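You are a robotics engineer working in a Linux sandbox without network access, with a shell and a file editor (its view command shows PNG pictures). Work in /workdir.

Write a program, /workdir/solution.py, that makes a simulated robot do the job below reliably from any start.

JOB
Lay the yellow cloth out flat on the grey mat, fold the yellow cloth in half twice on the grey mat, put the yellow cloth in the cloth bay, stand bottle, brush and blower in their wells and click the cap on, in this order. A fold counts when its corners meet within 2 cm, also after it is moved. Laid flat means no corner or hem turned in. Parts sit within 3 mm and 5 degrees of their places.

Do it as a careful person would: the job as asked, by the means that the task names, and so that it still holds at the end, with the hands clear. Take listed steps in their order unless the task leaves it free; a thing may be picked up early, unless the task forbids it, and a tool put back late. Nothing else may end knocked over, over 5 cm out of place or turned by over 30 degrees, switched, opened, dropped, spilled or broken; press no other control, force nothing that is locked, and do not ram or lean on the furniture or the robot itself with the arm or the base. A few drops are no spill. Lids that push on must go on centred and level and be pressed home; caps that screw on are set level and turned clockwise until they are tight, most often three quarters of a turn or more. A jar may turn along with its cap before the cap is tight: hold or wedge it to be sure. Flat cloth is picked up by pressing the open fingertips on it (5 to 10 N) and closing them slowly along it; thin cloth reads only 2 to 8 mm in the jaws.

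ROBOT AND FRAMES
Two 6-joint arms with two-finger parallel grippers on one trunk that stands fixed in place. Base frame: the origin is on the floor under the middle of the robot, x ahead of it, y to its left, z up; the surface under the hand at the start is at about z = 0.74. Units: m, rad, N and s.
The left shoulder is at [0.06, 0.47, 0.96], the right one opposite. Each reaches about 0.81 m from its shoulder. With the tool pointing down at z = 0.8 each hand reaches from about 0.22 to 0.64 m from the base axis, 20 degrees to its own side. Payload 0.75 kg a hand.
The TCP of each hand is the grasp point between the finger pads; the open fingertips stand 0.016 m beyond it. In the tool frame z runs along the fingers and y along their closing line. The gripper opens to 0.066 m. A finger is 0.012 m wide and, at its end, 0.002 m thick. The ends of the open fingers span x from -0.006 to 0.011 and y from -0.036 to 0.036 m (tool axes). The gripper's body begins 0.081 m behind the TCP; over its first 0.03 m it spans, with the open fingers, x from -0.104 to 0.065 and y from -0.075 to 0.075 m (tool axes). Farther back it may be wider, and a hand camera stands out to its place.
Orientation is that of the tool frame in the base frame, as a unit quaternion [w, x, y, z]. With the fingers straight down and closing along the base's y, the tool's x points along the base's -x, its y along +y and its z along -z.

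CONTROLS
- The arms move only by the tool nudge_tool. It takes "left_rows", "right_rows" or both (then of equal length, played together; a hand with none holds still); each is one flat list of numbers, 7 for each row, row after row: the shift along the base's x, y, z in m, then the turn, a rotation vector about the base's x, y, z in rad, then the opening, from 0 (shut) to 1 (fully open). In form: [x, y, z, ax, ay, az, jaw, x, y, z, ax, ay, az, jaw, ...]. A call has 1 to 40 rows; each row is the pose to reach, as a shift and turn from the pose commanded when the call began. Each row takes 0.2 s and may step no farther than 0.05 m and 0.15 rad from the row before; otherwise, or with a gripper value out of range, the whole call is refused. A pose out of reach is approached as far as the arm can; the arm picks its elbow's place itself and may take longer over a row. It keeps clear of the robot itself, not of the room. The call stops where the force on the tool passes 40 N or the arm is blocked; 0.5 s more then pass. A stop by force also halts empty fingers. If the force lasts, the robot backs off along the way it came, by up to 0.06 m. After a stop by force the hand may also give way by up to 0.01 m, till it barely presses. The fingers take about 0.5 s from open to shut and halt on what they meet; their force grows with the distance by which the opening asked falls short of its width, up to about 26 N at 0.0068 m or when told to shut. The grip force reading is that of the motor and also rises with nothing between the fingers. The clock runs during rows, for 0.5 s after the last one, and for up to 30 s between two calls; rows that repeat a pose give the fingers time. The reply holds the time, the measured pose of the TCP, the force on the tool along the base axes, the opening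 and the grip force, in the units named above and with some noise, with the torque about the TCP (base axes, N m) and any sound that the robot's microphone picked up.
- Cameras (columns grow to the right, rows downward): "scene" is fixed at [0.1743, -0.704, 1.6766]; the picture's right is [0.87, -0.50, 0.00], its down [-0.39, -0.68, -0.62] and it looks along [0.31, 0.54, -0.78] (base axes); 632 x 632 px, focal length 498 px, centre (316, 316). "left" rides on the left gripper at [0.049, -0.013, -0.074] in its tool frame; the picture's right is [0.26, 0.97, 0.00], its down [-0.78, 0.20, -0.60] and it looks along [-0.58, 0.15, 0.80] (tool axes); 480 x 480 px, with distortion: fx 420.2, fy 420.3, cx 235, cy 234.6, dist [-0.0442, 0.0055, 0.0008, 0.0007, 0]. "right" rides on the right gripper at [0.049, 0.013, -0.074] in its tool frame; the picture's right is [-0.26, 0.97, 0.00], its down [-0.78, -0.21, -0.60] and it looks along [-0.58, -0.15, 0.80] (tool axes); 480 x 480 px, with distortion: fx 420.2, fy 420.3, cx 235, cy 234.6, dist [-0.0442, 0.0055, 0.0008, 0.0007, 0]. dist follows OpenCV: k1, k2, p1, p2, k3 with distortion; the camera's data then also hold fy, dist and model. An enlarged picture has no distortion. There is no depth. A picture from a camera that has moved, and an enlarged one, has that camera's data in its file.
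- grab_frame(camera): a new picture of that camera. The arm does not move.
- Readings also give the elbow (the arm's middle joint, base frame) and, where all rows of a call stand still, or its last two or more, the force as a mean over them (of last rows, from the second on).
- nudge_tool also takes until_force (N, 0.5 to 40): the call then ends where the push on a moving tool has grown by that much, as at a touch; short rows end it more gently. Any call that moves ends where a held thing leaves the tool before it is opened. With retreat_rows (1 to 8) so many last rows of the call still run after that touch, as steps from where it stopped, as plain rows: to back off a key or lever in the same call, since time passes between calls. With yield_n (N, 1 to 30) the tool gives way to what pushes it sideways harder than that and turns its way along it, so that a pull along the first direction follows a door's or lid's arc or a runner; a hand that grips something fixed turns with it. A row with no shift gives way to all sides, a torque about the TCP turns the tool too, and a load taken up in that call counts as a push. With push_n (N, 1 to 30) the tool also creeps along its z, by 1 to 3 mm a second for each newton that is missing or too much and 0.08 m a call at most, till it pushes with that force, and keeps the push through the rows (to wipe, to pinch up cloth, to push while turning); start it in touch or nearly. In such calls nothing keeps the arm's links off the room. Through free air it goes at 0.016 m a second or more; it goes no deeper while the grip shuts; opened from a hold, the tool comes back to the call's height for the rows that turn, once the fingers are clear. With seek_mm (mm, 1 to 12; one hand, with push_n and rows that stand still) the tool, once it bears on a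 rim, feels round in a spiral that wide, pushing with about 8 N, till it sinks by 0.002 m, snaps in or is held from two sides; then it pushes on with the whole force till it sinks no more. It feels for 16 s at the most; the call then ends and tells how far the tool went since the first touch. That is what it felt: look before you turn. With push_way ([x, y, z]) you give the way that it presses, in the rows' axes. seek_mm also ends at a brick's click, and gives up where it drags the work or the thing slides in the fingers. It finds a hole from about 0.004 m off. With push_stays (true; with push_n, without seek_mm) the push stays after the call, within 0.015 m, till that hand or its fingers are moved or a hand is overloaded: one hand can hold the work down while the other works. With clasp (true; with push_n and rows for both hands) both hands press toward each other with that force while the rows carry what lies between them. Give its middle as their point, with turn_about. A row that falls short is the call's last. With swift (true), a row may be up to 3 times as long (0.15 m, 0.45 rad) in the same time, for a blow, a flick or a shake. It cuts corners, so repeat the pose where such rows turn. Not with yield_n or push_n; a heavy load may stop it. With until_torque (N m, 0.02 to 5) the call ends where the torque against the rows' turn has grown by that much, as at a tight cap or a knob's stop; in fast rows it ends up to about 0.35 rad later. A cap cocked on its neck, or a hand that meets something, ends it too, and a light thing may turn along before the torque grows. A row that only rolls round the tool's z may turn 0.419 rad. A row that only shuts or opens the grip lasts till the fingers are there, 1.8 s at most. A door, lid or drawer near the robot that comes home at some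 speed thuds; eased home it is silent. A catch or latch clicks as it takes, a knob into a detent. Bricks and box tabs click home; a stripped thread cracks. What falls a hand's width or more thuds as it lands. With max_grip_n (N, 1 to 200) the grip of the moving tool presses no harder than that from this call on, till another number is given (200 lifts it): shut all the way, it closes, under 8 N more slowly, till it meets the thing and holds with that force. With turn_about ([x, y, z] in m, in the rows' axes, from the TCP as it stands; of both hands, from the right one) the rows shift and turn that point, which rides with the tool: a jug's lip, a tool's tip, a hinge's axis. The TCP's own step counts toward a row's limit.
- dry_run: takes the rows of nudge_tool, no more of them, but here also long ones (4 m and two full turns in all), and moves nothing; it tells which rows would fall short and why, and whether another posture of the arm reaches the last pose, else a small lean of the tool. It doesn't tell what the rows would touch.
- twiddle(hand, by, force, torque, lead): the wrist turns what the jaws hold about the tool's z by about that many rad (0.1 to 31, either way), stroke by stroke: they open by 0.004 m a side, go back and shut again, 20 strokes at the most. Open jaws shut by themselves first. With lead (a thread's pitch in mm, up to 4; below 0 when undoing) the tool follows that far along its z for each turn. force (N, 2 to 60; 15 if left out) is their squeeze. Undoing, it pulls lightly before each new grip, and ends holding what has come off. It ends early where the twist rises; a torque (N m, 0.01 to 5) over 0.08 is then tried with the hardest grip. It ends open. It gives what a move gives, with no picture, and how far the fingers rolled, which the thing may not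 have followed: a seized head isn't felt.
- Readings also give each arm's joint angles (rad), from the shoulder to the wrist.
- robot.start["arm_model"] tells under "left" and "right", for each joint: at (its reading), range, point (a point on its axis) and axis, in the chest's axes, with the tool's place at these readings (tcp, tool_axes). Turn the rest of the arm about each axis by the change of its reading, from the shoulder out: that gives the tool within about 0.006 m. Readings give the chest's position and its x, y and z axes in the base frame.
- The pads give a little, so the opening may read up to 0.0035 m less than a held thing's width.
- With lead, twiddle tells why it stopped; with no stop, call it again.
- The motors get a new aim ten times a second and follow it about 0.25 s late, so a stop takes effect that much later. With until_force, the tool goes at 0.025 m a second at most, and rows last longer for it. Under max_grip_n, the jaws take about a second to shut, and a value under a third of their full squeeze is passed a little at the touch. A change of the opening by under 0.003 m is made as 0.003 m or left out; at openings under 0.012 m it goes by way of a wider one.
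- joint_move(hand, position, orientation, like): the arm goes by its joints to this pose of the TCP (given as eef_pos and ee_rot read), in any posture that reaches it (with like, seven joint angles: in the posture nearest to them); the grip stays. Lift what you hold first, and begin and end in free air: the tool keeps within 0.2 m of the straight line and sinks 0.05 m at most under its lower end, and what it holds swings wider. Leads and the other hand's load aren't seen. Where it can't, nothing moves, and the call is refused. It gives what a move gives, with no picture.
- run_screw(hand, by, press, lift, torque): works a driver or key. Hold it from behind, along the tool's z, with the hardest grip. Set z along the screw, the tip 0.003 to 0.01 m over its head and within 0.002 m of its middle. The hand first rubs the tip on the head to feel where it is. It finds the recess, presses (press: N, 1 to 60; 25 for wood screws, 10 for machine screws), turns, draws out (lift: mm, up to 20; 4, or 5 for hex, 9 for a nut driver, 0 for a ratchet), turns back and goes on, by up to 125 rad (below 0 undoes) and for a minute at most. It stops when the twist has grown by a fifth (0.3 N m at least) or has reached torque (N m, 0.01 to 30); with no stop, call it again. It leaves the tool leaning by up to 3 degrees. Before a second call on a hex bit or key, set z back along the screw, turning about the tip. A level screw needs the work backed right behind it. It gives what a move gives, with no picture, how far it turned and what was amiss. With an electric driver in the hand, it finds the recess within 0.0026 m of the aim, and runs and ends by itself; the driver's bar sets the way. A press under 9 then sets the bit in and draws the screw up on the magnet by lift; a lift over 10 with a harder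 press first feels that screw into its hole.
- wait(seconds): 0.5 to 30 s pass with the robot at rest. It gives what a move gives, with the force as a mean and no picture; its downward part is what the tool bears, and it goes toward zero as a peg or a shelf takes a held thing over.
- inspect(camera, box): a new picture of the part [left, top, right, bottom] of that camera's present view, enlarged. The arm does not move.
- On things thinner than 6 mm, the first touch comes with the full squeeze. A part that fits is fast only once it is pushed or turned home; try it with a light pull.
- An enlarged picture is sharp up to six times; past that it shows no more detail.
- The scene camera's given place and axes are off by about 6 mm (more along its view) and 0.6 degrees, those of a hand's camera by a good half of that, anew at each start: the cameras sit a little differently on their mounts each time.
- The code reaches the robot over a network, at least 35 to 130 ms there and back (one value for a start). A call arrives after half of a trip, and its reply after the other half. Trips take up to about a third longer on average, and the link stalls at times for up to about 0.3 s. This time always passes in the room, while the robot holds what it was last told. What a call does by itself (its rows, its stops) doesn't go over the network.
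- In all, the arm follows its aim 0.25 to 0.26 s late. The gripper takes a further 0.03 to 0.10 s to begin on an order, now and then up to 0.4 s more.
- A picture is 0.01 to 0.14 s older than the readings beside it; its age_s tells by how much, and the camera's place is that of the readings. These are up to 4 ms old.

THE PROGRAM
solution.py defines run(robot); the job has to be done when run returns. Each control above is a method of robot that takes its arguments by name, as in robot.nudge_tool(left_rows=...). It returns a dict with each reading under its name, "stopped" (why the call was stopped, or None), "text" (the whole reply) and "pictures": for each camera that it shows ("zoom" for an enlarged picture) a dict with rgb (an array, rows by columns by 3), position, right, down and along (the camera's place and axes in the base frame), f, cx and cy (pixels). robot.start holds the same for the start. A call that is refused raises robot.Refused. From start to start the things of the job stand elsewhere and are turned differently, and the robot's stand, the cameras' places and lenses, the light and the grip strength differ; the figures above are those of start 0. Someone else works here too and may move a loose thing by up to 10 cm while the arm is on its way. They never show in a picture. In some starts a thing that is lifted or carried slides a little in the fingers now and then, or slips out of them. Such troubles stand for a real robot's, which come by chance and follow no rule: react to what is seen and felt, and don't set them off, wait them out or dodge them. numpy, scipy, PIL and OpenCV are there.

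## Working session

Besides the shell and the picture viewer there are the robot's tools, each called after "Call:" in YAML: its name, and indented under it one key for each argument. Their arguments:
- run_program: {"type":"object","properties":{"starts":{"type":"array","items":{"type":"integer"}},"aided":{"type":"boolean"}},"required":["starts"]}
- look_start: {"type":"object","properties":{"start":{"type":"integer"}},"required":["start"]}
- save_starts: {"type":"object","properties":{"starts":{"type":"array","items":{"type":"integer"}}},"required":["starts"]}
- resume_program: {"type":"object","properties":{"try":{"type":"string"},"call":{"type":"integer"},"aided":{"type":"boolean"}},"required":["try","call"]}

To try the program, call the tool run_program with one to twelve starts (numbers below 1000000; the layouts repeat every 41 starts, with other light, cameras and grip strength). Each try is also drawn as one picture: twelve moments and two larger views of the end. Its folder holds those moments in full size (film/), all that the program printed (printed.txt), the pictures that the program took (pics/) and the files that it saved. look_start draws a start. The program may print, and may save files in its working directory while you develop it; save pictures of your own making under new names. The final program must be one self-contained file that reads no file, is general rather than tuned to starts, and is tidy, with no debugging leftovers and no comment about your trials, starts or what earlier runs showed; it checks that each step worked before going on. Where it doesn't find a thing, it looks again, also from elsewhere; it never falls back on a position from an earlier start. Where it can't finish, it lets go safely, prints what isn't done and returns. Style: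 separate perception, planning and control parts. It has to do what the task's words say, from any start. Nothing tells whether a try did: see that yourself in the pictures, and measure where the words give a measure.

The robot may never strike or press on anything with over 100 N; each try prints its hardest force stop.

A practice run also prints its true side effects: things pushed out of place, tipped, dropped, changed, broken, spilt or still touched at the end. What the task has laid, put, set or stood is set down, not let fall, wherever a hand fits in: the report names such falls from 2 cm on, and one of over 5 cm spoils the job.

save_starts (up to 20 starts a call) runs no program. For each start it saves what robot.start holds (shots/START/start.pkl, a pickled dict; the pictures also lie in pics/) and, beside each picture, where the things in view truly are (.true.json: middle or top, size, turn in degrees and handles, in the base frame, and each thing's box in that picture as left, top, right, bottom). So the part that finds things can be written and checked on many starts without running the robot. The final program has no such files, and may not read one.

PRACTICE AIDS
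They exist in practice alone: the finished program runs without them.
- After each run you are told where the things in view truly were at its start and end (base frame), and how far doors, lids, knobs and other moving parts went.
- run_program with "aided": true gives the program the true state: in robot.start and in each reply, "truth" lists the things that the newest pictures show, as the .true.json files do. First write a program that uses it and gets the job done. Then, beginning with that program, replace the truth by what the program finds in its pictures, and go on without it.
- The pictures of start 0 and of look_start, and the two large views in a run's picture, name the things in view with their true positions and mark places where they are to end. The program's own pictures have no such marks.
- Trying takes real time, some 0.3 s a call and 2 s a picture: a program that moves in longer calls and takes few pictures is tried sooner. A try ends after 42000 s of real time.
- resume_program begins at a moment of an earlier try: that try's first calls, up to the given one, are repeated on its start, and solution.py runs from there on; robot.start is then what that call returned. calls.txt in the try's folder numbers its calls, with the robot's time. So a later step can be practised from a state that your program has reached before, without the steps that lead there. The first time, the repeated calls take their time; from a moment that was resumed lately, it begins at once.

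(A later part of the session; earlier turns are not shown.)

```bash
cd /workdir; ls; ls src dev runs; wc -l src/* dev/*.py solution.py; cat solution.py
```

```text
dev
pics
runs
shots
solution.py
src
start0
dev:
__pycache__
base.py
cal_16.pkl
cal_2.pkl
cal_20.pkl
cal_24.pkl
cal_3.pkl
cal_38.pkl
cal_7.pkl
cal_9.pkl
devrun.py
edges.py
exp.py
fits.pkl
lib.py
m1.png
m2.png
mock.py
montage.py
show.py
t_c.py
t_cal.py
t_cloth.py
t_find.py
t_fing.py
t_fit.py
t_geo.py
t_kin.py
t_kin2.py
t_kin3.py
t_sag.py
vis.py

runs:
004_start0
005_start2
005_start24
005_start3
006_start2
006_start24
007_start20
008_start20
009_start3
009_start38
009_start7
009_start9
010_start16
010_start2
010_start24
010_start3
010_start38
010_start7
011_start2
012_start2
013_start2
014_start2
015_start2
016_start2
017_start2
018_start2

src:
a_head.py
b_kin.py
c_calib.py
d_cloth.py
k_plan.py
l_plan_cloth.py
m_control.py
n_cloth.py
    41 src/a_head.py
   174 src/b_kin.py
   457 src/c_calib.py
   132 src/d_cloth.py
   147 src/k_plan.py
   127 src/l_plan_cloth.py
   175 src/m_control.py
   282 src/n_cloth.py
   103 dev/base.py
    90 dev/devrun.py
    92 dev/edges.py
   191 dev/exp.py
    21 dev/lib.py
    48 dev/mock.py
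    16 dev/montage.py
     5 dev/show.py
    16 dev/t_c.py
    17 dev/t_cal.py
    23 dev/t_cloth.py
    12 dev/t_find.py
    57 dev/t_fing.py
    20 dev/t_fit.py
    43 dev/t_geo.py
    23 dev/t_kin.py
    46 dev/t_kin2.py
    28 dev/t_kin3.py
    23 dev/t_sag.py
    19 dev/vis.py
    15 solution.py
  2443 total
import sys; sys.path.insert(0,'/workdir/dev')
from devrun import *
def run(robot):
    d=Log(robot); rig=Rig(robot); seed=seed_of(); rng=np.random.default_rng(seed)
    try:
        dev_start(d,rig); w=d.work=ClothWork(rig); watch_cloth(d)
        V=dict(rounds=5,first_lift=[.04,.1,.16][seed%3],lead_1=0,jaw_1=.5,lean_1=[.45,.8][seed%2],travel_1=[.175,.21][seed//2%2],full_1=1.8,bias_2=.012,lead_2=0.,jaw_2=[.8,.6][seed//2%2],lean_2=[.45,.8][seed%2],travel_2=[.17,.23][seed//4%2],full_2=1.8,stow_along=seed%2==0)
        w.__dict__.update(V); d.p(V)
        d.stage='spread'; sheet=w.spread(); d.P('flat',d.cloth()[1])
        d.stage='fold1'; w.fold_first(sheet); o=w.outline(distance=.38); d.P('fold1',misses(d.cloth()[0]))
        d.stage='fold2'; w.fold_second(Sheet(o)); o=w.outline(distance=.3); d.P('fold2',misses(d.cloth()[0]))
        d.stage='stow'; w.stow(Sheet(o)); o=w.outline(['right'],.3,BAY_FLOOR+.004); d.P('stow',misses(d.cloth()[0]))
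    except Exception as e:
        d.P('ENDED',repr(e),[(f.name,f.lineno) for f in traceback.extract_tb(sys.exc_info()[2])[1:] if f.name!='g'][-4:])
    finally: d.save()
```

```bash
cd /workdir; cat src/a_head.py src/b_kin.py src/c_calib.py
```

```text
"""Pack the screen cleaning kit: spread and fold the cloth, stow it, stand the parts, click the cap on.

The file has five parts: the known shapes, kinematics, perception, planning, and control with the job itself.
All poses are true poses in a frame whose table top is z = TABLE; the arms' readings are mapped into it by a
calibration that the program makes from its own pictures.
"""
import cv2
import numpy as np
from scipy import ndimage
from scipy.optimize import least_squares
from scipy.spatial.transform import Rotation

HANDS = ("left", "right")
UP = np.array([0.0, 0.0, 1.0])

# ======================================================================================================
# Known shapes (m)
# ======================================================================================================
TABLE = 0.74
BOARD_TOP = 0.748
BAY_FLOOR = 0.752
CASE_TOP = 0.776
MAT_HALF = 0.2
CLOTH_SIDE = 0.315
LEAFLET_HALF, LEAFLET_LEAN, LEAFLET_TOP = 0.21, 0.35, TABLE + 0.27
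PLATFORM_FRONT, PLATFORM_TOP = 0.21, 0.835  # the robot's own platform
# In the case's frame the origin is the middle of the cloth bay and x points to the wells.
BOARD_BOX = (-0.176, 0.164, -0.13, 0.13)
CASE_BOX = (-0.102, 0.160, -0.103, 0.103)
BLOCK_BOX = (0.099, 0.157, -0.1, 0.1)
WELLS = {"bottle": (0.128, 0.062, 0.0168), "brush": (0.128, 0.004, 0.0103), "blower": (0.128, -0.058, 0.0208)}

JAW_SPAN = 0.066
TIP = np.array([0.004, 0.0, 0.016])  # middle of the fingertips in the tool frame
# Outline of the open +y finger as its camera sees it: inner edge, tip, outer edge.
FINGER = np.array([[-0.0211, 0.0379, -0.0455], [-0.0002, 0.0323, 0.0143], [0.0094, 0.0323, 0.0143],
                   [0.0094, 0.0347, 0.0143], [0.0186, 0.0533, -0.0305]])


class Failed(Exception):
    """A step could not be done."""
# ======================================================================================================
# Geometry and kinematics
# ======================================================================================================
SHOULDER = {"left": np.array([0.06, 0.47, 0.96]), "right": np.array([0.06, -0.47, 0.96])}
SIDE = {"left": -1.0, "right": 1.0}
UPPER_ARM = np.array([0.0595, 0.0, 0.3])
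FOREARM = 0.3
WRIST_TO_TCP = 0.1997
JOINT_LOW = np.array([-2.9, -1.7, 0.33, -2.9, -1.75, -2.93])
JOINT_HIGH = np.array([2.9, 1.17, 2.95, 2.9, 2.13, 2.93])
EASY_POSTURE = np.array([0.0, 0.0, 1.5, 0.0, 1.5, 0.0])


def unit(v):
    v = np.asarray(v, float)
    return v / np.maximum(np.linalg.norm(v, axis=-1, keepdims=True), 1e-12)


def norm(v):
    return np.linalg.norm(v, axis=-1)


def at_height(xy, z):
    xy = np.asarray(xy, float)[..., :2]
    return np.concatenate([xy, np.broadcast_to(z, xy.shape[:-1])[..., None]], -1)


def bearing(v):
    return np.arctan2(v[1], v[0])


def heading(angle):
    return np.array([np.cos(angle), np.sin(angle), 0.0])


def wrap(angle, period=2 * np.pi):
    return (angle + period / 2) % period - period / 2


def rot_y(a):
    c, s = np.cos(a), np.sin(a)
    return np.array([[c, 0, s], [0, 1.0, 0], [-s, 0, c]])


def rot_z(a):
    c, s = np.cos(a), np.sin(a)
    return np.array([[c, -s, 0], [s, c, 0], [0, 0, 1.0]])


def rot_exp(v):
    return cv2.Rodrigues(np.asarray(v, float))[0]


def rot_log(r):
    return Rotation.from_matrix(r).as_rotvec()


class Pose:
    """A place p and a turn r (columns: the frame's axes)."""

    def __init__(self, p, r):
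        self.p, self.r = np.asarray(p, float), np.asarray(r, float)

    def __matmul__(self, other):
        return Pose(self.p + self.r @ other.p, self.r @ other.r)

    def __call__(self, points):
        return np.asarray(points) @ self.r.T + self.p

    def inv(self):
        return Pose(-self.p @ self.r, self.r.T)

    def shifted(self, by):
        return Pose(self.p + by, self.r)

    def towards(self, other, t):
        return Pose(self.p + t * (other.p - self.p), rot_exp(t * rot_log(other.r @ self.r.T)) @ self.r)

    def gap(self, other):
        """Distance and angle to another pose."""
        cosine = (np.trace(other.r @ self.r.T) - 1) / 2
        return norm(other.p - self.p), np.arccos(np.clip(cosine, -1, 1))


def camera_mount(hand):
    side = SIDE[hand]
    axes = np.array([[-0.256 * side, 0.9667, 0.0], [-0.7756, -0.2055 * side, -0.5968],
                     [-0.577, -0.1527 * side, 0.8024]]).T
    return Pose([0.0487, 0.0129 * side, -0.0737], Rotation.from_matrix(axes).as_matrix())


CAMERA_MOUNT = {hand: camera_mount(hand) for hand in HANDS}


def tool_turn(facing, tilt=0.0, roll=0.0):
    """Fingers down and closing across the bearing `facing`, then tilted that way and rolled."""
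    return rot_z(facing) @ rot_y(np.pi - tilt) @ rot_z(-roll)


def arm_frames(hand, q):
    """Joint axes, a point on each axis, and the tool's pose for the six joint angles q."""
    shoulder = SHOULDER[hand]
    waist = rot_z(q[0])
    upper = waist @ rot_y(q[1])
    elbow = shoulder + upper @ UPPER_ARM
    fore = upper @ rot_y(q[2])
    wrist = elbow + FOREARM * fore[:, 2]
    rolled = fore @ rot_z(q[3])
    tool = rolled @ rot_y(q[4]) @ rot_z(q[5])
    axes = np.array([UP, waist[:, 1], waist[:, 1], fore[:, 2], rolled[:, 1], tool[:, 2]])
    points = np.array([shoulder, shoulder, elbow, wrist, wrist, wrist])
    return axes, points, Pose(wrist + WRIST_TO_TCP * tool[:, 2], tool)


def forward(hand, q):
    return arm_frames(hand, q)[2]


def inverse(hand, pose, like):
    """The elbow-up joint angles for a tool pose that lie nearest to `like`, or None."""
    wrist = pose.p - WRIST_TO_TCP * pose.r[:, 2] - SHOULDER[hand]
    upper, crank = norm(UPPER_ARM), np.arctan2(UPPER_ARM[0], UPPER_ARM[2])
    cosine = (wrist @ wrist - upper ** 2 - FOREARM ** 2) / (2 * upper * FOREARM)
    if abs(cosine) > 1:
        return None
    bend = np.arccos(cosine)
    lean = np.arctan2(np.hypot(*wrist[:2]), wrist[2]) - np.arctan2(FOREARM * np.sin(bend), upper + FOREARM * cosine)
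    arm = [bearing(wrist), lean - crank, bend + crank]
    m = (rot_z(arm[0]) @ rot_y(lean + bend)).T @ pose.r
    options = [np.array(arm + [np.arctan2(s * m[1, 2], s * m[0, 2]), s * np.arccos(np.clip(m[2, 2], -1, 1)),
                               np.arctan2(s * m[2, 1], -s * m[2, 0])]) for s in (1, -1)]
    return min(options, key=lambda q: np.abs(q - like).sum())


def within_limits(q):
    return q is not None and bool(np.all(q >= JOINT_LOW) and np.all(q <= JOINT_HIGH))


def servo_lead(hand, q):
    """How far each joint's aim must lead it: the sag under gravity, and the friction's half width."""
    axes, points, tool = arm_frames(hand, q)
    shoulder, elbow, wrist = points[0], points[2], points[3]
    masses = [(0.79, shoulder + 0.68 * (elbow - shoulder), 1), (0.73, elbow + 0.62 * (wrist - elbow), 2),
              (0.82, wrist + 0.096 * tool.r[:, 2], 4)]
    load = np.zeros(6)
    for mass, centre, last in masses:
        levers = (centre - points)[:last + 1]
        load[:last + 1] += 9.81 * mass * (axes[:last + 1, 1] * levers[:, 0] - axes[:last + 1, 0] * levers[:, 1])
    sag = -1e-3 * np.array([0, 3.1, 1.5, 10.0, 5.0, 0]) * load
    friction = 1e-3 * (np.array([2.5, 7.0, 7.0, 4.5, 5.0, 4.5]) + np.array([0, 1.6, 0, 0, 0, 0]) * np.abs(load))
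    return sag, friction


class ArmModel:
    """One arm with the errors of its readings: base shift and turn, joint zeros, camera shift and turn."""
    PRIOR = np.array([0.005] * 3 + [0.008] * 3 + [0.04, 0.015, 0.015, 0.08, 0.03, 0.05] + [0.0035] * 3 + [0.004] * 3)

    def __init__(self, hand, errors):
        self.hand = hand
        turn = rot_exp(errors[3:6])
        self.base = Pose(SHOULDER[hand] + errors[:3] - turn @ SHOULDER[hand], turn)
        self.zeros = errors[6:12]
        self.mount = Pose(CAMERA_MOUNT[hand].p + errors[12:15], CAMERA_MOUNT[hand].r @ rot_exp(errors[15:18]))

    def tool(self, q):
        return self.base @ forward(self.hand, q + self.zeros)

    def true_tool(self, q, read):
        return self.tool(q) @ forward(self.hand, q).inv() @ read

    def joints(self, pose, like=EASY_POSTURE):
        """The joint readings at which the tool truly has this pose, or None if it is out of reach."""
        q = inverse(self.hand, self.base.inv() @ pose, like)
        return q - self.zeros if q is not None and within_limits(q - self.zeros) else None
# ======================================================================================================
# Perception: pictures and calibration
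# ======================================================================================================
# Colours as (log R/G, log B/G, log G); only differences between them are used, so light and cast drop out.
COLOURS = {"table": (-0.24, 0.19, 0.0), "mat": (-0.055, 0.025, -0.33), "board": (-0.43, -0.17, -0.2),
           "board side": (-0.05, -0.2, -0.6), "case": (-0.2, 0.35, -0.75), "block": (-0.045, 0.045, 0.0),
           "block side": (-0.045, 0.045, -0.45), "well": (-0.07, 0.08, -0.95)}
COLOUR_SPREAD = np.array([0.09, 0.09, 0.42])


def sample(image, pixels, outside=9.0):
    pixels = np.asarray(pixels, np.float32)
    flat = pixels.reshape(-1, 2)
    width = 4096
    padded = np.zeros((-(-max(len(flat), 1) // width) * width, 2), np.float32)
    padded[:len(flat)] = flat
    values = cv2.remap(image, padded.reshape(-1, width, 2), None, cv2.INTER_LINEAR,
                       borderMode=cv2.BORDER_CONSTANT, borderValue=(outside,) * 4)
    return values.reshape((-1,) + image.shape[2:])[:len(flat)].reshape(pixels.shape[:-1] + image.shape[2:])


def fill(image, polygon, value):
    cv2.fillPoly(image, [np.round(np.clip(polygon, -3000, 3000) * 16).astype(np.int32)], value, shift=4)


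class View:
    """A picture with its camera. `pose` is the camera's true pose as far as it is known."""

    def __init__(self, camera, picture, joints, opening):
        self.camera, self.rgb, self.joints, self.opening = camera, picture["rgb"], joints, opening
        axes = np.column_stack([picture["right"], picture["down"], picture["along"]])
        self.read = Pose(picture["position"], Rotation.from_matrix(axes).as_matrix())
        self.pose = self.read
        self.focal = np.array([picture["f"], picture.get("fy", picture["f"])], float)
        self.centre = np.array([picture["cx"], picture["cy"]], float)
        self.dist = np.array(picture.get("dist", np.zeros(5)), float)
        self.size = np.array(self.rgb.shape[1::-1])

    def colours(self, blur=0.7):
        logs = np.log(cv2.GaussianBlur(self.rgb.astype(np.float32), (0, 0), blur) + 4)
        return np.dstack([logs[..., 0] - logs[..., 1], logs[..., 2] - logs[..., 1], logs[..., 1]])

    def project(self, points, pose=None):
        pose = pose or self.pose
        local = (np.asarray(points) - pose.p) @ pose.r
        xy = np.clip(local[..., :2] / np.maximum(local[..., 2:], 1e-3), -2, 2)
        x, y, k = xy[..., 0], xy[..., 1], self.dist
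        r2 = x * x + y * y
        gain = 1 + r2 * (k[0] + r2 * (k[1] + r2 * k[4]))
        return self.centre + self.focal * np.stack([x * gain + 2 * k[2] * x * y + k[3] * (r2 + 2 * x * x),
                                                    y * gain + k[2] * (r2 + 2 * y * y) + 2 * k[3] * x * y], -1)

    def rays(self, pixels):
        pixels = np.asarray(pixels, float)
        matrix = np.array([[self.focal[0], 0, self.centre[0]], [0, self.focal[1], self.centre[1]], [0, 0, 1]])
        xy = cv2.undistortPoints(pixels.reshape(-1, 1, 2), matrix, self.dist).reshape(pixels.shape)
        return unit(at_height(xy, 1.0) @ self.pose.r.T)

    def on_plane(self, pixels, z):
        rays = self.rays(pixels)
        return self.pose.p + rays * ((z - self.pose.p[2]) / np.minimum(rays[..., 2], -1e-3))[..., None]

    def shows(self, points, margin=0):
        pixels = self.project(points)
        ahead = (np.asarray(points) - self.pose.p) @ self.pose.r[:, 2] > 0.03
        return ahead & np.all((pixels >= margin) & (pixels <= self.size - 1 - margin), -1)

    def edge_normals(self, points, tangents, pose=None):
        pixels = self.project(points, pose)
        along = unit(self.project(points + 1e-3 * unit(tangents), pose) - pixels)
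        return pixels, np.column_stack([-along[:, 1], along[:, 0]])

    def sharpen(self, pixels, normals):
        """Move edge pixels along their normals to the middle of the colour step."""
        steps = np.arange(-2.5, 2.6, 0.25)
        image = cv2.GaussianBlur(self.rgb.astype(np.float32), (0, 0), 0.6)
        lines = sample(image, pixels[:, None] + steps[:, None] * normals[:, None])
        change = lines[:, -3:].mean(1) - lines[:, :3].mean(1)
        slope = np.maximum(((lines[:, 2:] - lines[:, :-2]) * change[:, None]).sum(-1), 0) ** 2 + 1e-6
        return pixels + normals * np.clip(slope @ steps[1:-1] / slope.sum(1), -1, 1)[:, None]


def rectangle(box, z):
    x0, x1, y0, y1 = box
    return np.array([[x0, y0, z], [x1, y0, z], [x1, y1, z], [x0, y1, z]])


def circle(x, y, radius, z, n=24):
    angles = np.linspace(0, 2 * np.pi, n, endpoint=False)
    return np.column_stack([x + radius * np.cos(angles), y + radius * np.sin(angles), np.full(n, z)])


def outline_points(polygon, step):
    """Points along a closed polygon, and its direction at each."""
    points, tangents = [], []
    for a, b in zip(polygon, np.roll(polygon, -1, 0)):
        n = max(1, int(norm(b - a) / step))
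        points.append(a + (np.arange(n)[:, None] + 0.5) / n * (b - a))
        tangents.append(np.tile(b - a, (n, 1)))
    return np.vstack(points), np.vstack(tangents)


def fixture_faces(name, eye):
    """The faces of the mat or of the case on its board that are seen from `eye`, back to front."""
    if name == "mat":
        return [(rectangle((-MAT_HALF, MAT_HALF) * 2, TABLE + 0.0005), "mat")]
    faces = []
    for box, foot, top, colour, side in ((BOARD_BOX, TABLE, BOARD_TOP, "board", "board side"),
                                         (CASE_BOX, BOARD_TOP, CASE_TOP, "case", "case")):
        rim = rectangle(box, top)
        for a, b in zip(rim, np.roll(rim, -1, 0)):
            if np.cross(b - a, UP) @ (eye - a) > 0:
                faces.append((np.array([a, b, at_height(b, foot), at_height(a, foot)]), side))
        faces.append((rim, colour))
    block = rectangle(BLOCK_BOX, CASE_TOP)
    if eye[0] < BLOCK_BOX[0]:
        faces.append((np.vstack([block[[0, 3]], at_height(block[[3, 0]], BAY_FLOOR)]), "block side"))
    faces.append((block, "block"))
    return faces + [(circle(*well, CASE_TOP), "well") for well in WELLS.values()]


def fixture_edges(view, pose, fixtures, gap):
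    """The fixtures' edges as a camera at `pose` should see them: points, directions, colour steps, weights, owners."""
    border = 120
    faces = [(frame(polygon), colour, owner) for owner, (name, frame) in enumerate(fixtures.items())
             for polygon, colour in fixture_faces(name, frame.inv()(pose.p))]
    labels = np.zeros(view.size[::-1] + 2 * border, np.uint8)
    for index, (polygon, _, _) in enumerate(faces):
        bent = np.vstack([np.linspace(a, b, 6) for a, b in zip(polygon, np.roll(polygon, -1, 0))])
< truncated lines 345-405 >
...tep=1e-5):
    value = function(np.zeros(size))
    return value, np.column_stack([(function(step * e) - value) / step for e in np.eye(size)])


class Calibration:
    """Both arms' errors, the scene camera's error and the places of mat and case, fitted to all pictures."""
    SLOTS = {"left": slice(0, 18), "right": slice(18, 36), "scene": slice(36, 42)}
    FIXTURES = slice(42, 48)
    PRIOR = np.concatenate([ArmModel.PRIOR, ArmModel.PRIOR, [0.007] * 3, [0.008] * 3, [0.03, 0.03, 0.1] * 2])
    UNSTEADINESS = np.array([3e-4] * 3 + [7e-4] * 3)  # of a single picture's pose, beyond the model

    def __init__(self, mat, case):
        """mat and case: rough (x, y, yaw)."""
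        self.rough = np.concatenate([mat, case])
        self.sightings, self.finger_sightings = [], []
        self.covariance = np.diag(self.PRIOR ** 2)
        self.adopt(np.zeros(48))

    def adopt(self, errors):
        self.errors = errors
        self.arm = {hand: ArmModel(hand, errors[self.SLOTS[hand]]) for hand in HANDS}
        self.fixtures = self.frames(errors[self.FIXTURES])
        self.mat, self.case = self.fixtures["mat"], self.fixtures["case"]

    def frames(self, errors):
        places = (self.rough + errors).reshape(2, 3)
        return {name: Pose([x, y, 0], rot_z(yaw)) for name, (x, y, yaw) in zip(("mat", "case"), places)}

    def camera_pose(self, view):
        if view.camera == "scene":
            return nudged(view.read, self.errors[self.SLOTS["scene"]])
        arm = self.arm[view.camera]
        return arm.true_tool(view.joints[view.camera], view.read @ CAMERA_MOUNT[view.camera].inv()) @ arm.mount

    def pose_jacobian(self, view, pose):
        """How the camera's pose and the fixtures' places follow from the errors."""
        jacobian = np.zeros((12, 48))
        jacobian[6:, self.FIXTURES] = np.eye(6)
        own = jacobian[:6, self.SLOTS[view.camera]]
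        if view.camera == "scene":
            own[:] = np.eye(6)
            return jacobian
        arm = self.arm[view.camera]
        axes, points, tool = arm_frames(view.camera, view.joints[view.camera] + arm.zeros)
        axes, points = np.vstack([np.eye(3), axes]), np.vstack([points[[0, 0, 0]], points])
        own[:3, :3], own[:3, 12:15], own[3:, 15:18] = np.eye(3), tool.r, np.eye(3)
        own[:3, 3:12], own[3:, 3:12] = np.cross(axes, pose.p - points).T, (axes @ pose.r).T
        return jacobian

    def edge_residuals(self, view, pose, places, edges):
        """Pixel residuals of found edges, and their Jacobian for the camera's pose and the fixtures' places."""
        local, owners, pixels, normals, weights = edges

        def residuals(by):
            mat, case = self.frames(places + by[6:]).values()
            points = np.where(owners[:, None] == 0, mat(local), case(local))
            return weights * ((view.project(points, nudged(pose, by)) - pixels) * normals).sum(1)
        return numeric_jacobian(residuals, 12)

    def register(self, view):
        """Fit the fixtures to a picture. Gives the fitted pose and places with their information, or None."""
        start = self.camera_pose(view)
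        jacobian = self.pose_jacobian(view, start)
        spread = jacobian @ self.covariance @ jacobian.T + np.diag(np.r_[3 * self.UNSTEADINESS, [1e-4] * 6] ** 2)
        relative = np.sqrt(np.diag(spread))
        pose, places, colours = start, self.errors[self.FIXTURES].copy(), view.colours()
        rough = relative[3:6].max() > 0.007
        if rough:
            rolls = np.radians([-6, -4, -2, 0, 2, 4, 6] if relative[5] > 0.015 else [0])
            pose = aim_roughly(view, pose, self.fixtures, 72 if relative[3:6].max() > 0.015 else 32, rolls)
        stiffness = np.linalg.inv(spread)
        for reach in (14, 10, 6, 3, 2) if rough else (8, 4, 2):
            fixtures = self.frames(places)
            points, tangents, expected, weights, owners = fixture_edges(view, pose, fixtures, 2.5)
            pixels, normals = view.edge_normals(points, tangents, pose)
            pixels, found = find_steps(colours, pixels, normals, expected, reach)
            if found.sum() < 30:
                return None
            if reach <= 3:
                pixels = view.sharpen(pixels, normals)
            local = np.where(owners[:, None] == 0, fixtures["mat"].inv()(points), fixtures["case"].inv()(points))
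            edges = [column[found] for column in (local, owners, pixels, normals, weights)]
            scale = max(0.5, reach / 5)
            for _ in range(3):
                residuals, slopes = self.edge_residuals(view, pose, places, edges)
                trust = 1 / (scale ** 2 + residuals ** 2)
                information = slopes.T @ (trust[:, None] * slopes)
                drift = np.r_[pose.p - start.p, rot_log(start.r.T @ pose.r), places - self.errors[self.FIXTURES]]
                step = -np.linalg.solve(information + stiffness, slopes.T @ (trust * residuals) + stiffness @ drift)
                pose, places = nudged(pose, step), places + step[6:]
        if np.median(np.abs(residuals)) > 0.4 or drift @ stiffness @ drift > 60:
            return None
        slack = np.diag(np.r_[self.UNSTEADINESS, [0] * 6] ** 2)
        return pose, places, np.linalg.solve(np.eye(12) + information @ slack, information)

    def add(self, view):
        """Learn from a picture of the fixtures, and give it its best pose."""
        fit = self.register(view)
        if fit is not None:
            self.sightings.append((view, *fit))
            self.solve()
        view.pose = self.camera_pose(view)
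        return fit is not None

    def add_fingers(self, view):
        """Learn where a hand's camera sits from the outline of its open fingers."""
        points, tangents = [], []
        for side in (1, -1):
            for a, b, n in ((0, 1, 24), (1, 2, 8), (3, 4, 20)):
                points.append(np.linspace(FINGER[a], FINGER[b], n + 4)[2:-2] * [1, side, 1])
                tangents.append(np.tile((FINGER[a] - FINGER[b]) * [1, side, 1] * side, (n, 1)))
        points, tangents = np.vstack(points), np.vstack(tangents)
        grey = cv2.GaussianBlur(view.rgb.astype(np.float32).mean(2), (0, 0), 0.8)
        prior, mount = ArmModel.PRIOR[12:], CAMERA_MOUNT[view.camera]
        errors = self.errors[self.SLOTS[view.camera]][12:].copy()
        for reach in (34, 24, 12, 6, 3):
            pixels, normals = view.edge_normals(points, tangents, nudged(mount, errors))
            offsets = np.arange(-reach - 2, reach + 2.1, 0.5)
            lines = sample(grey, pixels[:, None] + offsets[:, None] * normals[:, None], np.nan)
            rise = np.nan_to_num(lines[:, 4:] - lines[:, :-4])
            best = (rise / (np.nan_to_num(lines[:, :-4], nan=255) + 10) ** 2).argmax(1)
            found = rise[np.arange(len(best)), best] > 8
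            pixels = pixels + normals * offsets[2:-2][best][:, None]
            for _ in range(2):
                pixels = view.sharpen(pixels, normals)
            scale = max(0.5, reach / 6)
            for _ in range(4):
                residuals, slopes = numeric_jacobian(
                    lambda by: ((view.project(points, nudged(mount, errors + by)) - pixels) * normals).sum(1), 6)
                trust = found / (scale ** 2 + residuals ** 2) / 8
                information = slopes.T @ (trust[:, None] * slopes)
                errors -= np.linalg.solve(information + np.diag(prior ** -2.0),
                                          slopes.T @ (trust * residuals) + errors / prior ** 2)
        if (found & (np.abs(residuals) < 0.7)).sum() >= 50:
            self.finger_sightings.append((view.camera, errors, information))
            self.solve()

    def solve(self):
        for _ in range(3):
            normal, gradient = np.diag(self.PRIOR ** -2.0), self.errors / self.PRIOR ** 2
            for view, fitted, places, information in self.sightings:
                pose = self.camera_pose(view)
                jacobian = self.pose_jacobian(view, pose)
                miss = np.r_[pose.p - fitted.p, rot_log(fitted.r.T @ pose.r), self.errors[self.FIXTURES] - places]
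                trust = 1.0 if view is self.sightings[-1][0] else 1 / (1 + miss @ information @ miss / 30)
                normal = normal + trust * jacobian.T @ information @ jacobian
                gradient = gradient + trust * jacobian.T @ information @ miss
            for hand, errors, information in self.finger_sightings:
                slot = slice(self.SLOTS[hand].start + 12, self.SLOTS[hand].stop)
                normal[slot, slot] += information
                gradient[slot] += information @ (self.errors[slot] - errors)
            self.covariance = np.linalg.inv(normal)
            self.adopt(self.errors - self.covariance @ gradient)
        for view, *_ in self.sightings:
            view.pose = self.camera_pose(view)

    def doubt(self, hand, point):
        """The standard error of the hand's place near a point, relative to the case."""
        q = self.arm[hand].joints(Pose(point, tool_turn(bearing(point - SHOULDER[hand]), 0.3)))
        if q is None:
            return np.inf
        axes, points, _ = arm_frames(hand, q)
        axes, points = np.vstack([np.eye(3), axes]), np.vstack([points[[0, 0, 0]], points])
        jacobian = np.zeros((3, 48))
        jacobian[:, self.SLOTS[hand]][:, :12] = np.hstack([np.eye(3), np.cross(axes, point - points).T])
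        jacobian[:, 45:48] = -np.column_stack([np.eye(3)[:, :2], np.cross(UP, point - self.case.p)])
        return np.sqrt(np.trace(jacobian @ self.covariance @ jacobian.T))


def robot_mask(view, arms):
    """Pixels that the robot itself may cover."""
    mask = np.zeros(view.size[::-1], np.uint8)
    for hand in HANDS:
        if hand == view.camera:
            tool = view.pose @ arms[hand].mount.inv()
            inward = np.array([0, (JAW_SPAN - view.opening[hand]) / 2 + 0.001, 0])
            hull = np.vstack([FINGER + [0, 0, 0.002], [[0.035, 0.036, -0.05], [0.035, 0.08, -0.06],
                                                       [-0.03, 0.037, -0.06], [-0.03, 0.08, -0.06]]]) - inward
            for side in (1, -1):
                points = hull * [1, side, 1]
                pairs = np.linspace(points[:, None], points[None], 8).reshape(-1, 3)
                pairs = tool(pairs)[(tool(pairs) - view.pose.p) @ view.pose.r[:, 2] > 0.01]
                fill(mask, cv2.convexHull(view.project(pairs).astype(np.float32))[:, 0], 1)
            mask = cv2.dilate(mask, np.ones((5, 5), np.uint8))
            continue
        for centre, radius in zip(*robot_balls(arms[hand], view.joints[hand])):
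            depth = (centre - view.pose.p) @ view.pose.r[:, 2]
            if depth > 0.05:
                pixel = tuple(int(v) for v in np.clip(view.project(centre), -5000, 5000))
                cv2.circle(mask, pixel, int(1.1 * radius * view.focal[0] / depth) + 2, 1, -1)
    return mask > 0


# Balls (x, y, z, radius) that cover a gripper, in its tool frame.
GRIPPER_BALLS = np.array(
    [[0.004, y, 0.006, 0.011] for y in (-0.034, -0.017, 0, 0.017, 0.034)]
    + [[0.002, y, -0.015, 0.016] for y in (-0.038, 0, 0.038)] + [[0, y, -0.045, 0.024] for y in (-0.044, 0, 0.044)]
    + [[0, y, -0.088, 0.032] for y in (-0.05, 0, 0.05)] + [[0.047, y, -0.09, 0.02] for y in (-0.013, 0.013)]
    + [[-0.045, 0, -0.11, 0.028], [-0.078, -0.012, -0.108, 0.028], [-0.078, 0.012, -0.108, 0.028],
       [0, 0, -0.13, 0.042], [0, 0, -0.165, 0.04]])
FINGER_BALLS = 11  # so many of them, the first, cover the fingers


def robot_balls(arm, q):
    """Centres and radii of balls that cover an arm; the gripper's come first."""
    _, points, tool = arm_frames(arm.hand, q + arm.zeros)
    shoulder, elbow, wrist = points[0], points[2], points[3]
    centres = np.vstack([tool(GRIPPER_BALLS[:, :3]), np.linspace(wrist, elbow, 8), np.linspace(elbow, shoulder, 8),
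                         shoulder - np.outer([0.06, 0.12], UP)])
    return arm.base(centres), np.r_[GRIPPER_BALLS[:, 3], [0.045] * 8, [0.05] * 8, 0.08, 0.11]


def table_colour(colours):
    """The commonest bluish colour among samples from the table's plane."""
    bluish = colours[(colours[:, 1] - colours[:, 0] > 0.15) & (colours[:, 1] > -0.05) & (colours[:, 2] < 8)]
    bluish = bluish[::max(1, len(bluish) // 1500)]
    if len(bluish) < 20:
        return None
    bluish = bluish[bluish[:, 2] > np.percentile(bluish[:, 2], 90) - 0.55]
    near = norm(bluish[:, None, :2] - bluish[None, :, :2]) < 0.05
    return np.median(bluish[near[near.sum(1).argmax()]], 0)


def find_fixtures(views, arms):
    """Rough (x, y, yaw) of the mat and the case from pictures, by matching top views; None if either is not seen."""
    cell, corner, shape = 0.01, np.array([-0.1, -1.1]), (120, 190)
    ground = at_height(corner + cell * np.stack(np.indices(shape), -1), BOARD_TOP)
    names = ("table", "mat", "board", "case")
    votes = np.zeros(shape + (len(names),), np.float32)
    seen = np.zeros(shape, np.float32)
    for view in views:
        pixels = view.project(ground)
        clear = view.shows(ground) & (sample(robot_mask(view, arms).astype(np.float32), pixels) < 0.5)
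        clear &= ground[..., 0] > PLATFORM_FRONT
        colours = sample(view.colours(1.2), pixels)
        table = table_colour(colours[clear])
        if table is None:
            continue
        for k, name in enumerate(names):
            miss = (colours - table - np.subtract(COLOURS[name], COLOURS["table"])) / [0.08, 0.08, 0.35]
            votes[..., k] += clear * np.exp(-0.5 * (miss ** 2).sum(-1))
        seen += clear
    votes /= np.maximum(seen, 1)[..., None]
    local = at_height(cell * (np.stack(np.indices((59, 59)), -1) - 29), 0.0)
    places = []
    for name, yaws in (("mat", np.arange(-45, 45, 3)), ("case", np.arange(-180, 180, 4))):
        best = (0.0, None)
        for yaw in np.radians(yaws):
            x, y = (local @ rot_z(yaw))[..., :2].transpose(2, 0, 1)

            def inside(box, grow=0.0):
                return (x > box[0] - grow) & (x < box[1] + grow) & (y > box[2] - grow) & (y < box[3] + grow)
            pattern = np.zeros(local.shape[:2] + (len(names),), np.float32)
            if name == "mat":
                box = (-MAT_HALF, MAT_HALF) * 2
                pattern[inside(box, 0.03)], pattern[inside(box)] = (1, -1, 0, 0), (-1, 1, -1, -1)
            else:
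                pattern[inside(BOARD_BOX, 0.02)], pattern[inside(BOARD_BOX)] = (0.3, 0, -1, 0), (-1, -1, 2, -1)
                pattern[inside(CASE_BOX)], pattern[inside(BLOCK_BOX)] = (-0.5, -0.5, -2, 2), (-0.5, 1, -1, -1)
            scores = cv2.matchTemplate(votes, pattern, cv2.TM_CCORR) / np.maximum(pattern, 0).sum()
            if scores.max() > best[0]:
                index = np.array(np.unravel_index(scores.argmax(), scores.shape))
                best = (scores.max(), np.r_[corner + cell * (index + 29), yaw])
        if best[0] < 0.1:
            return None
        places.append(best[1])
    return places
```

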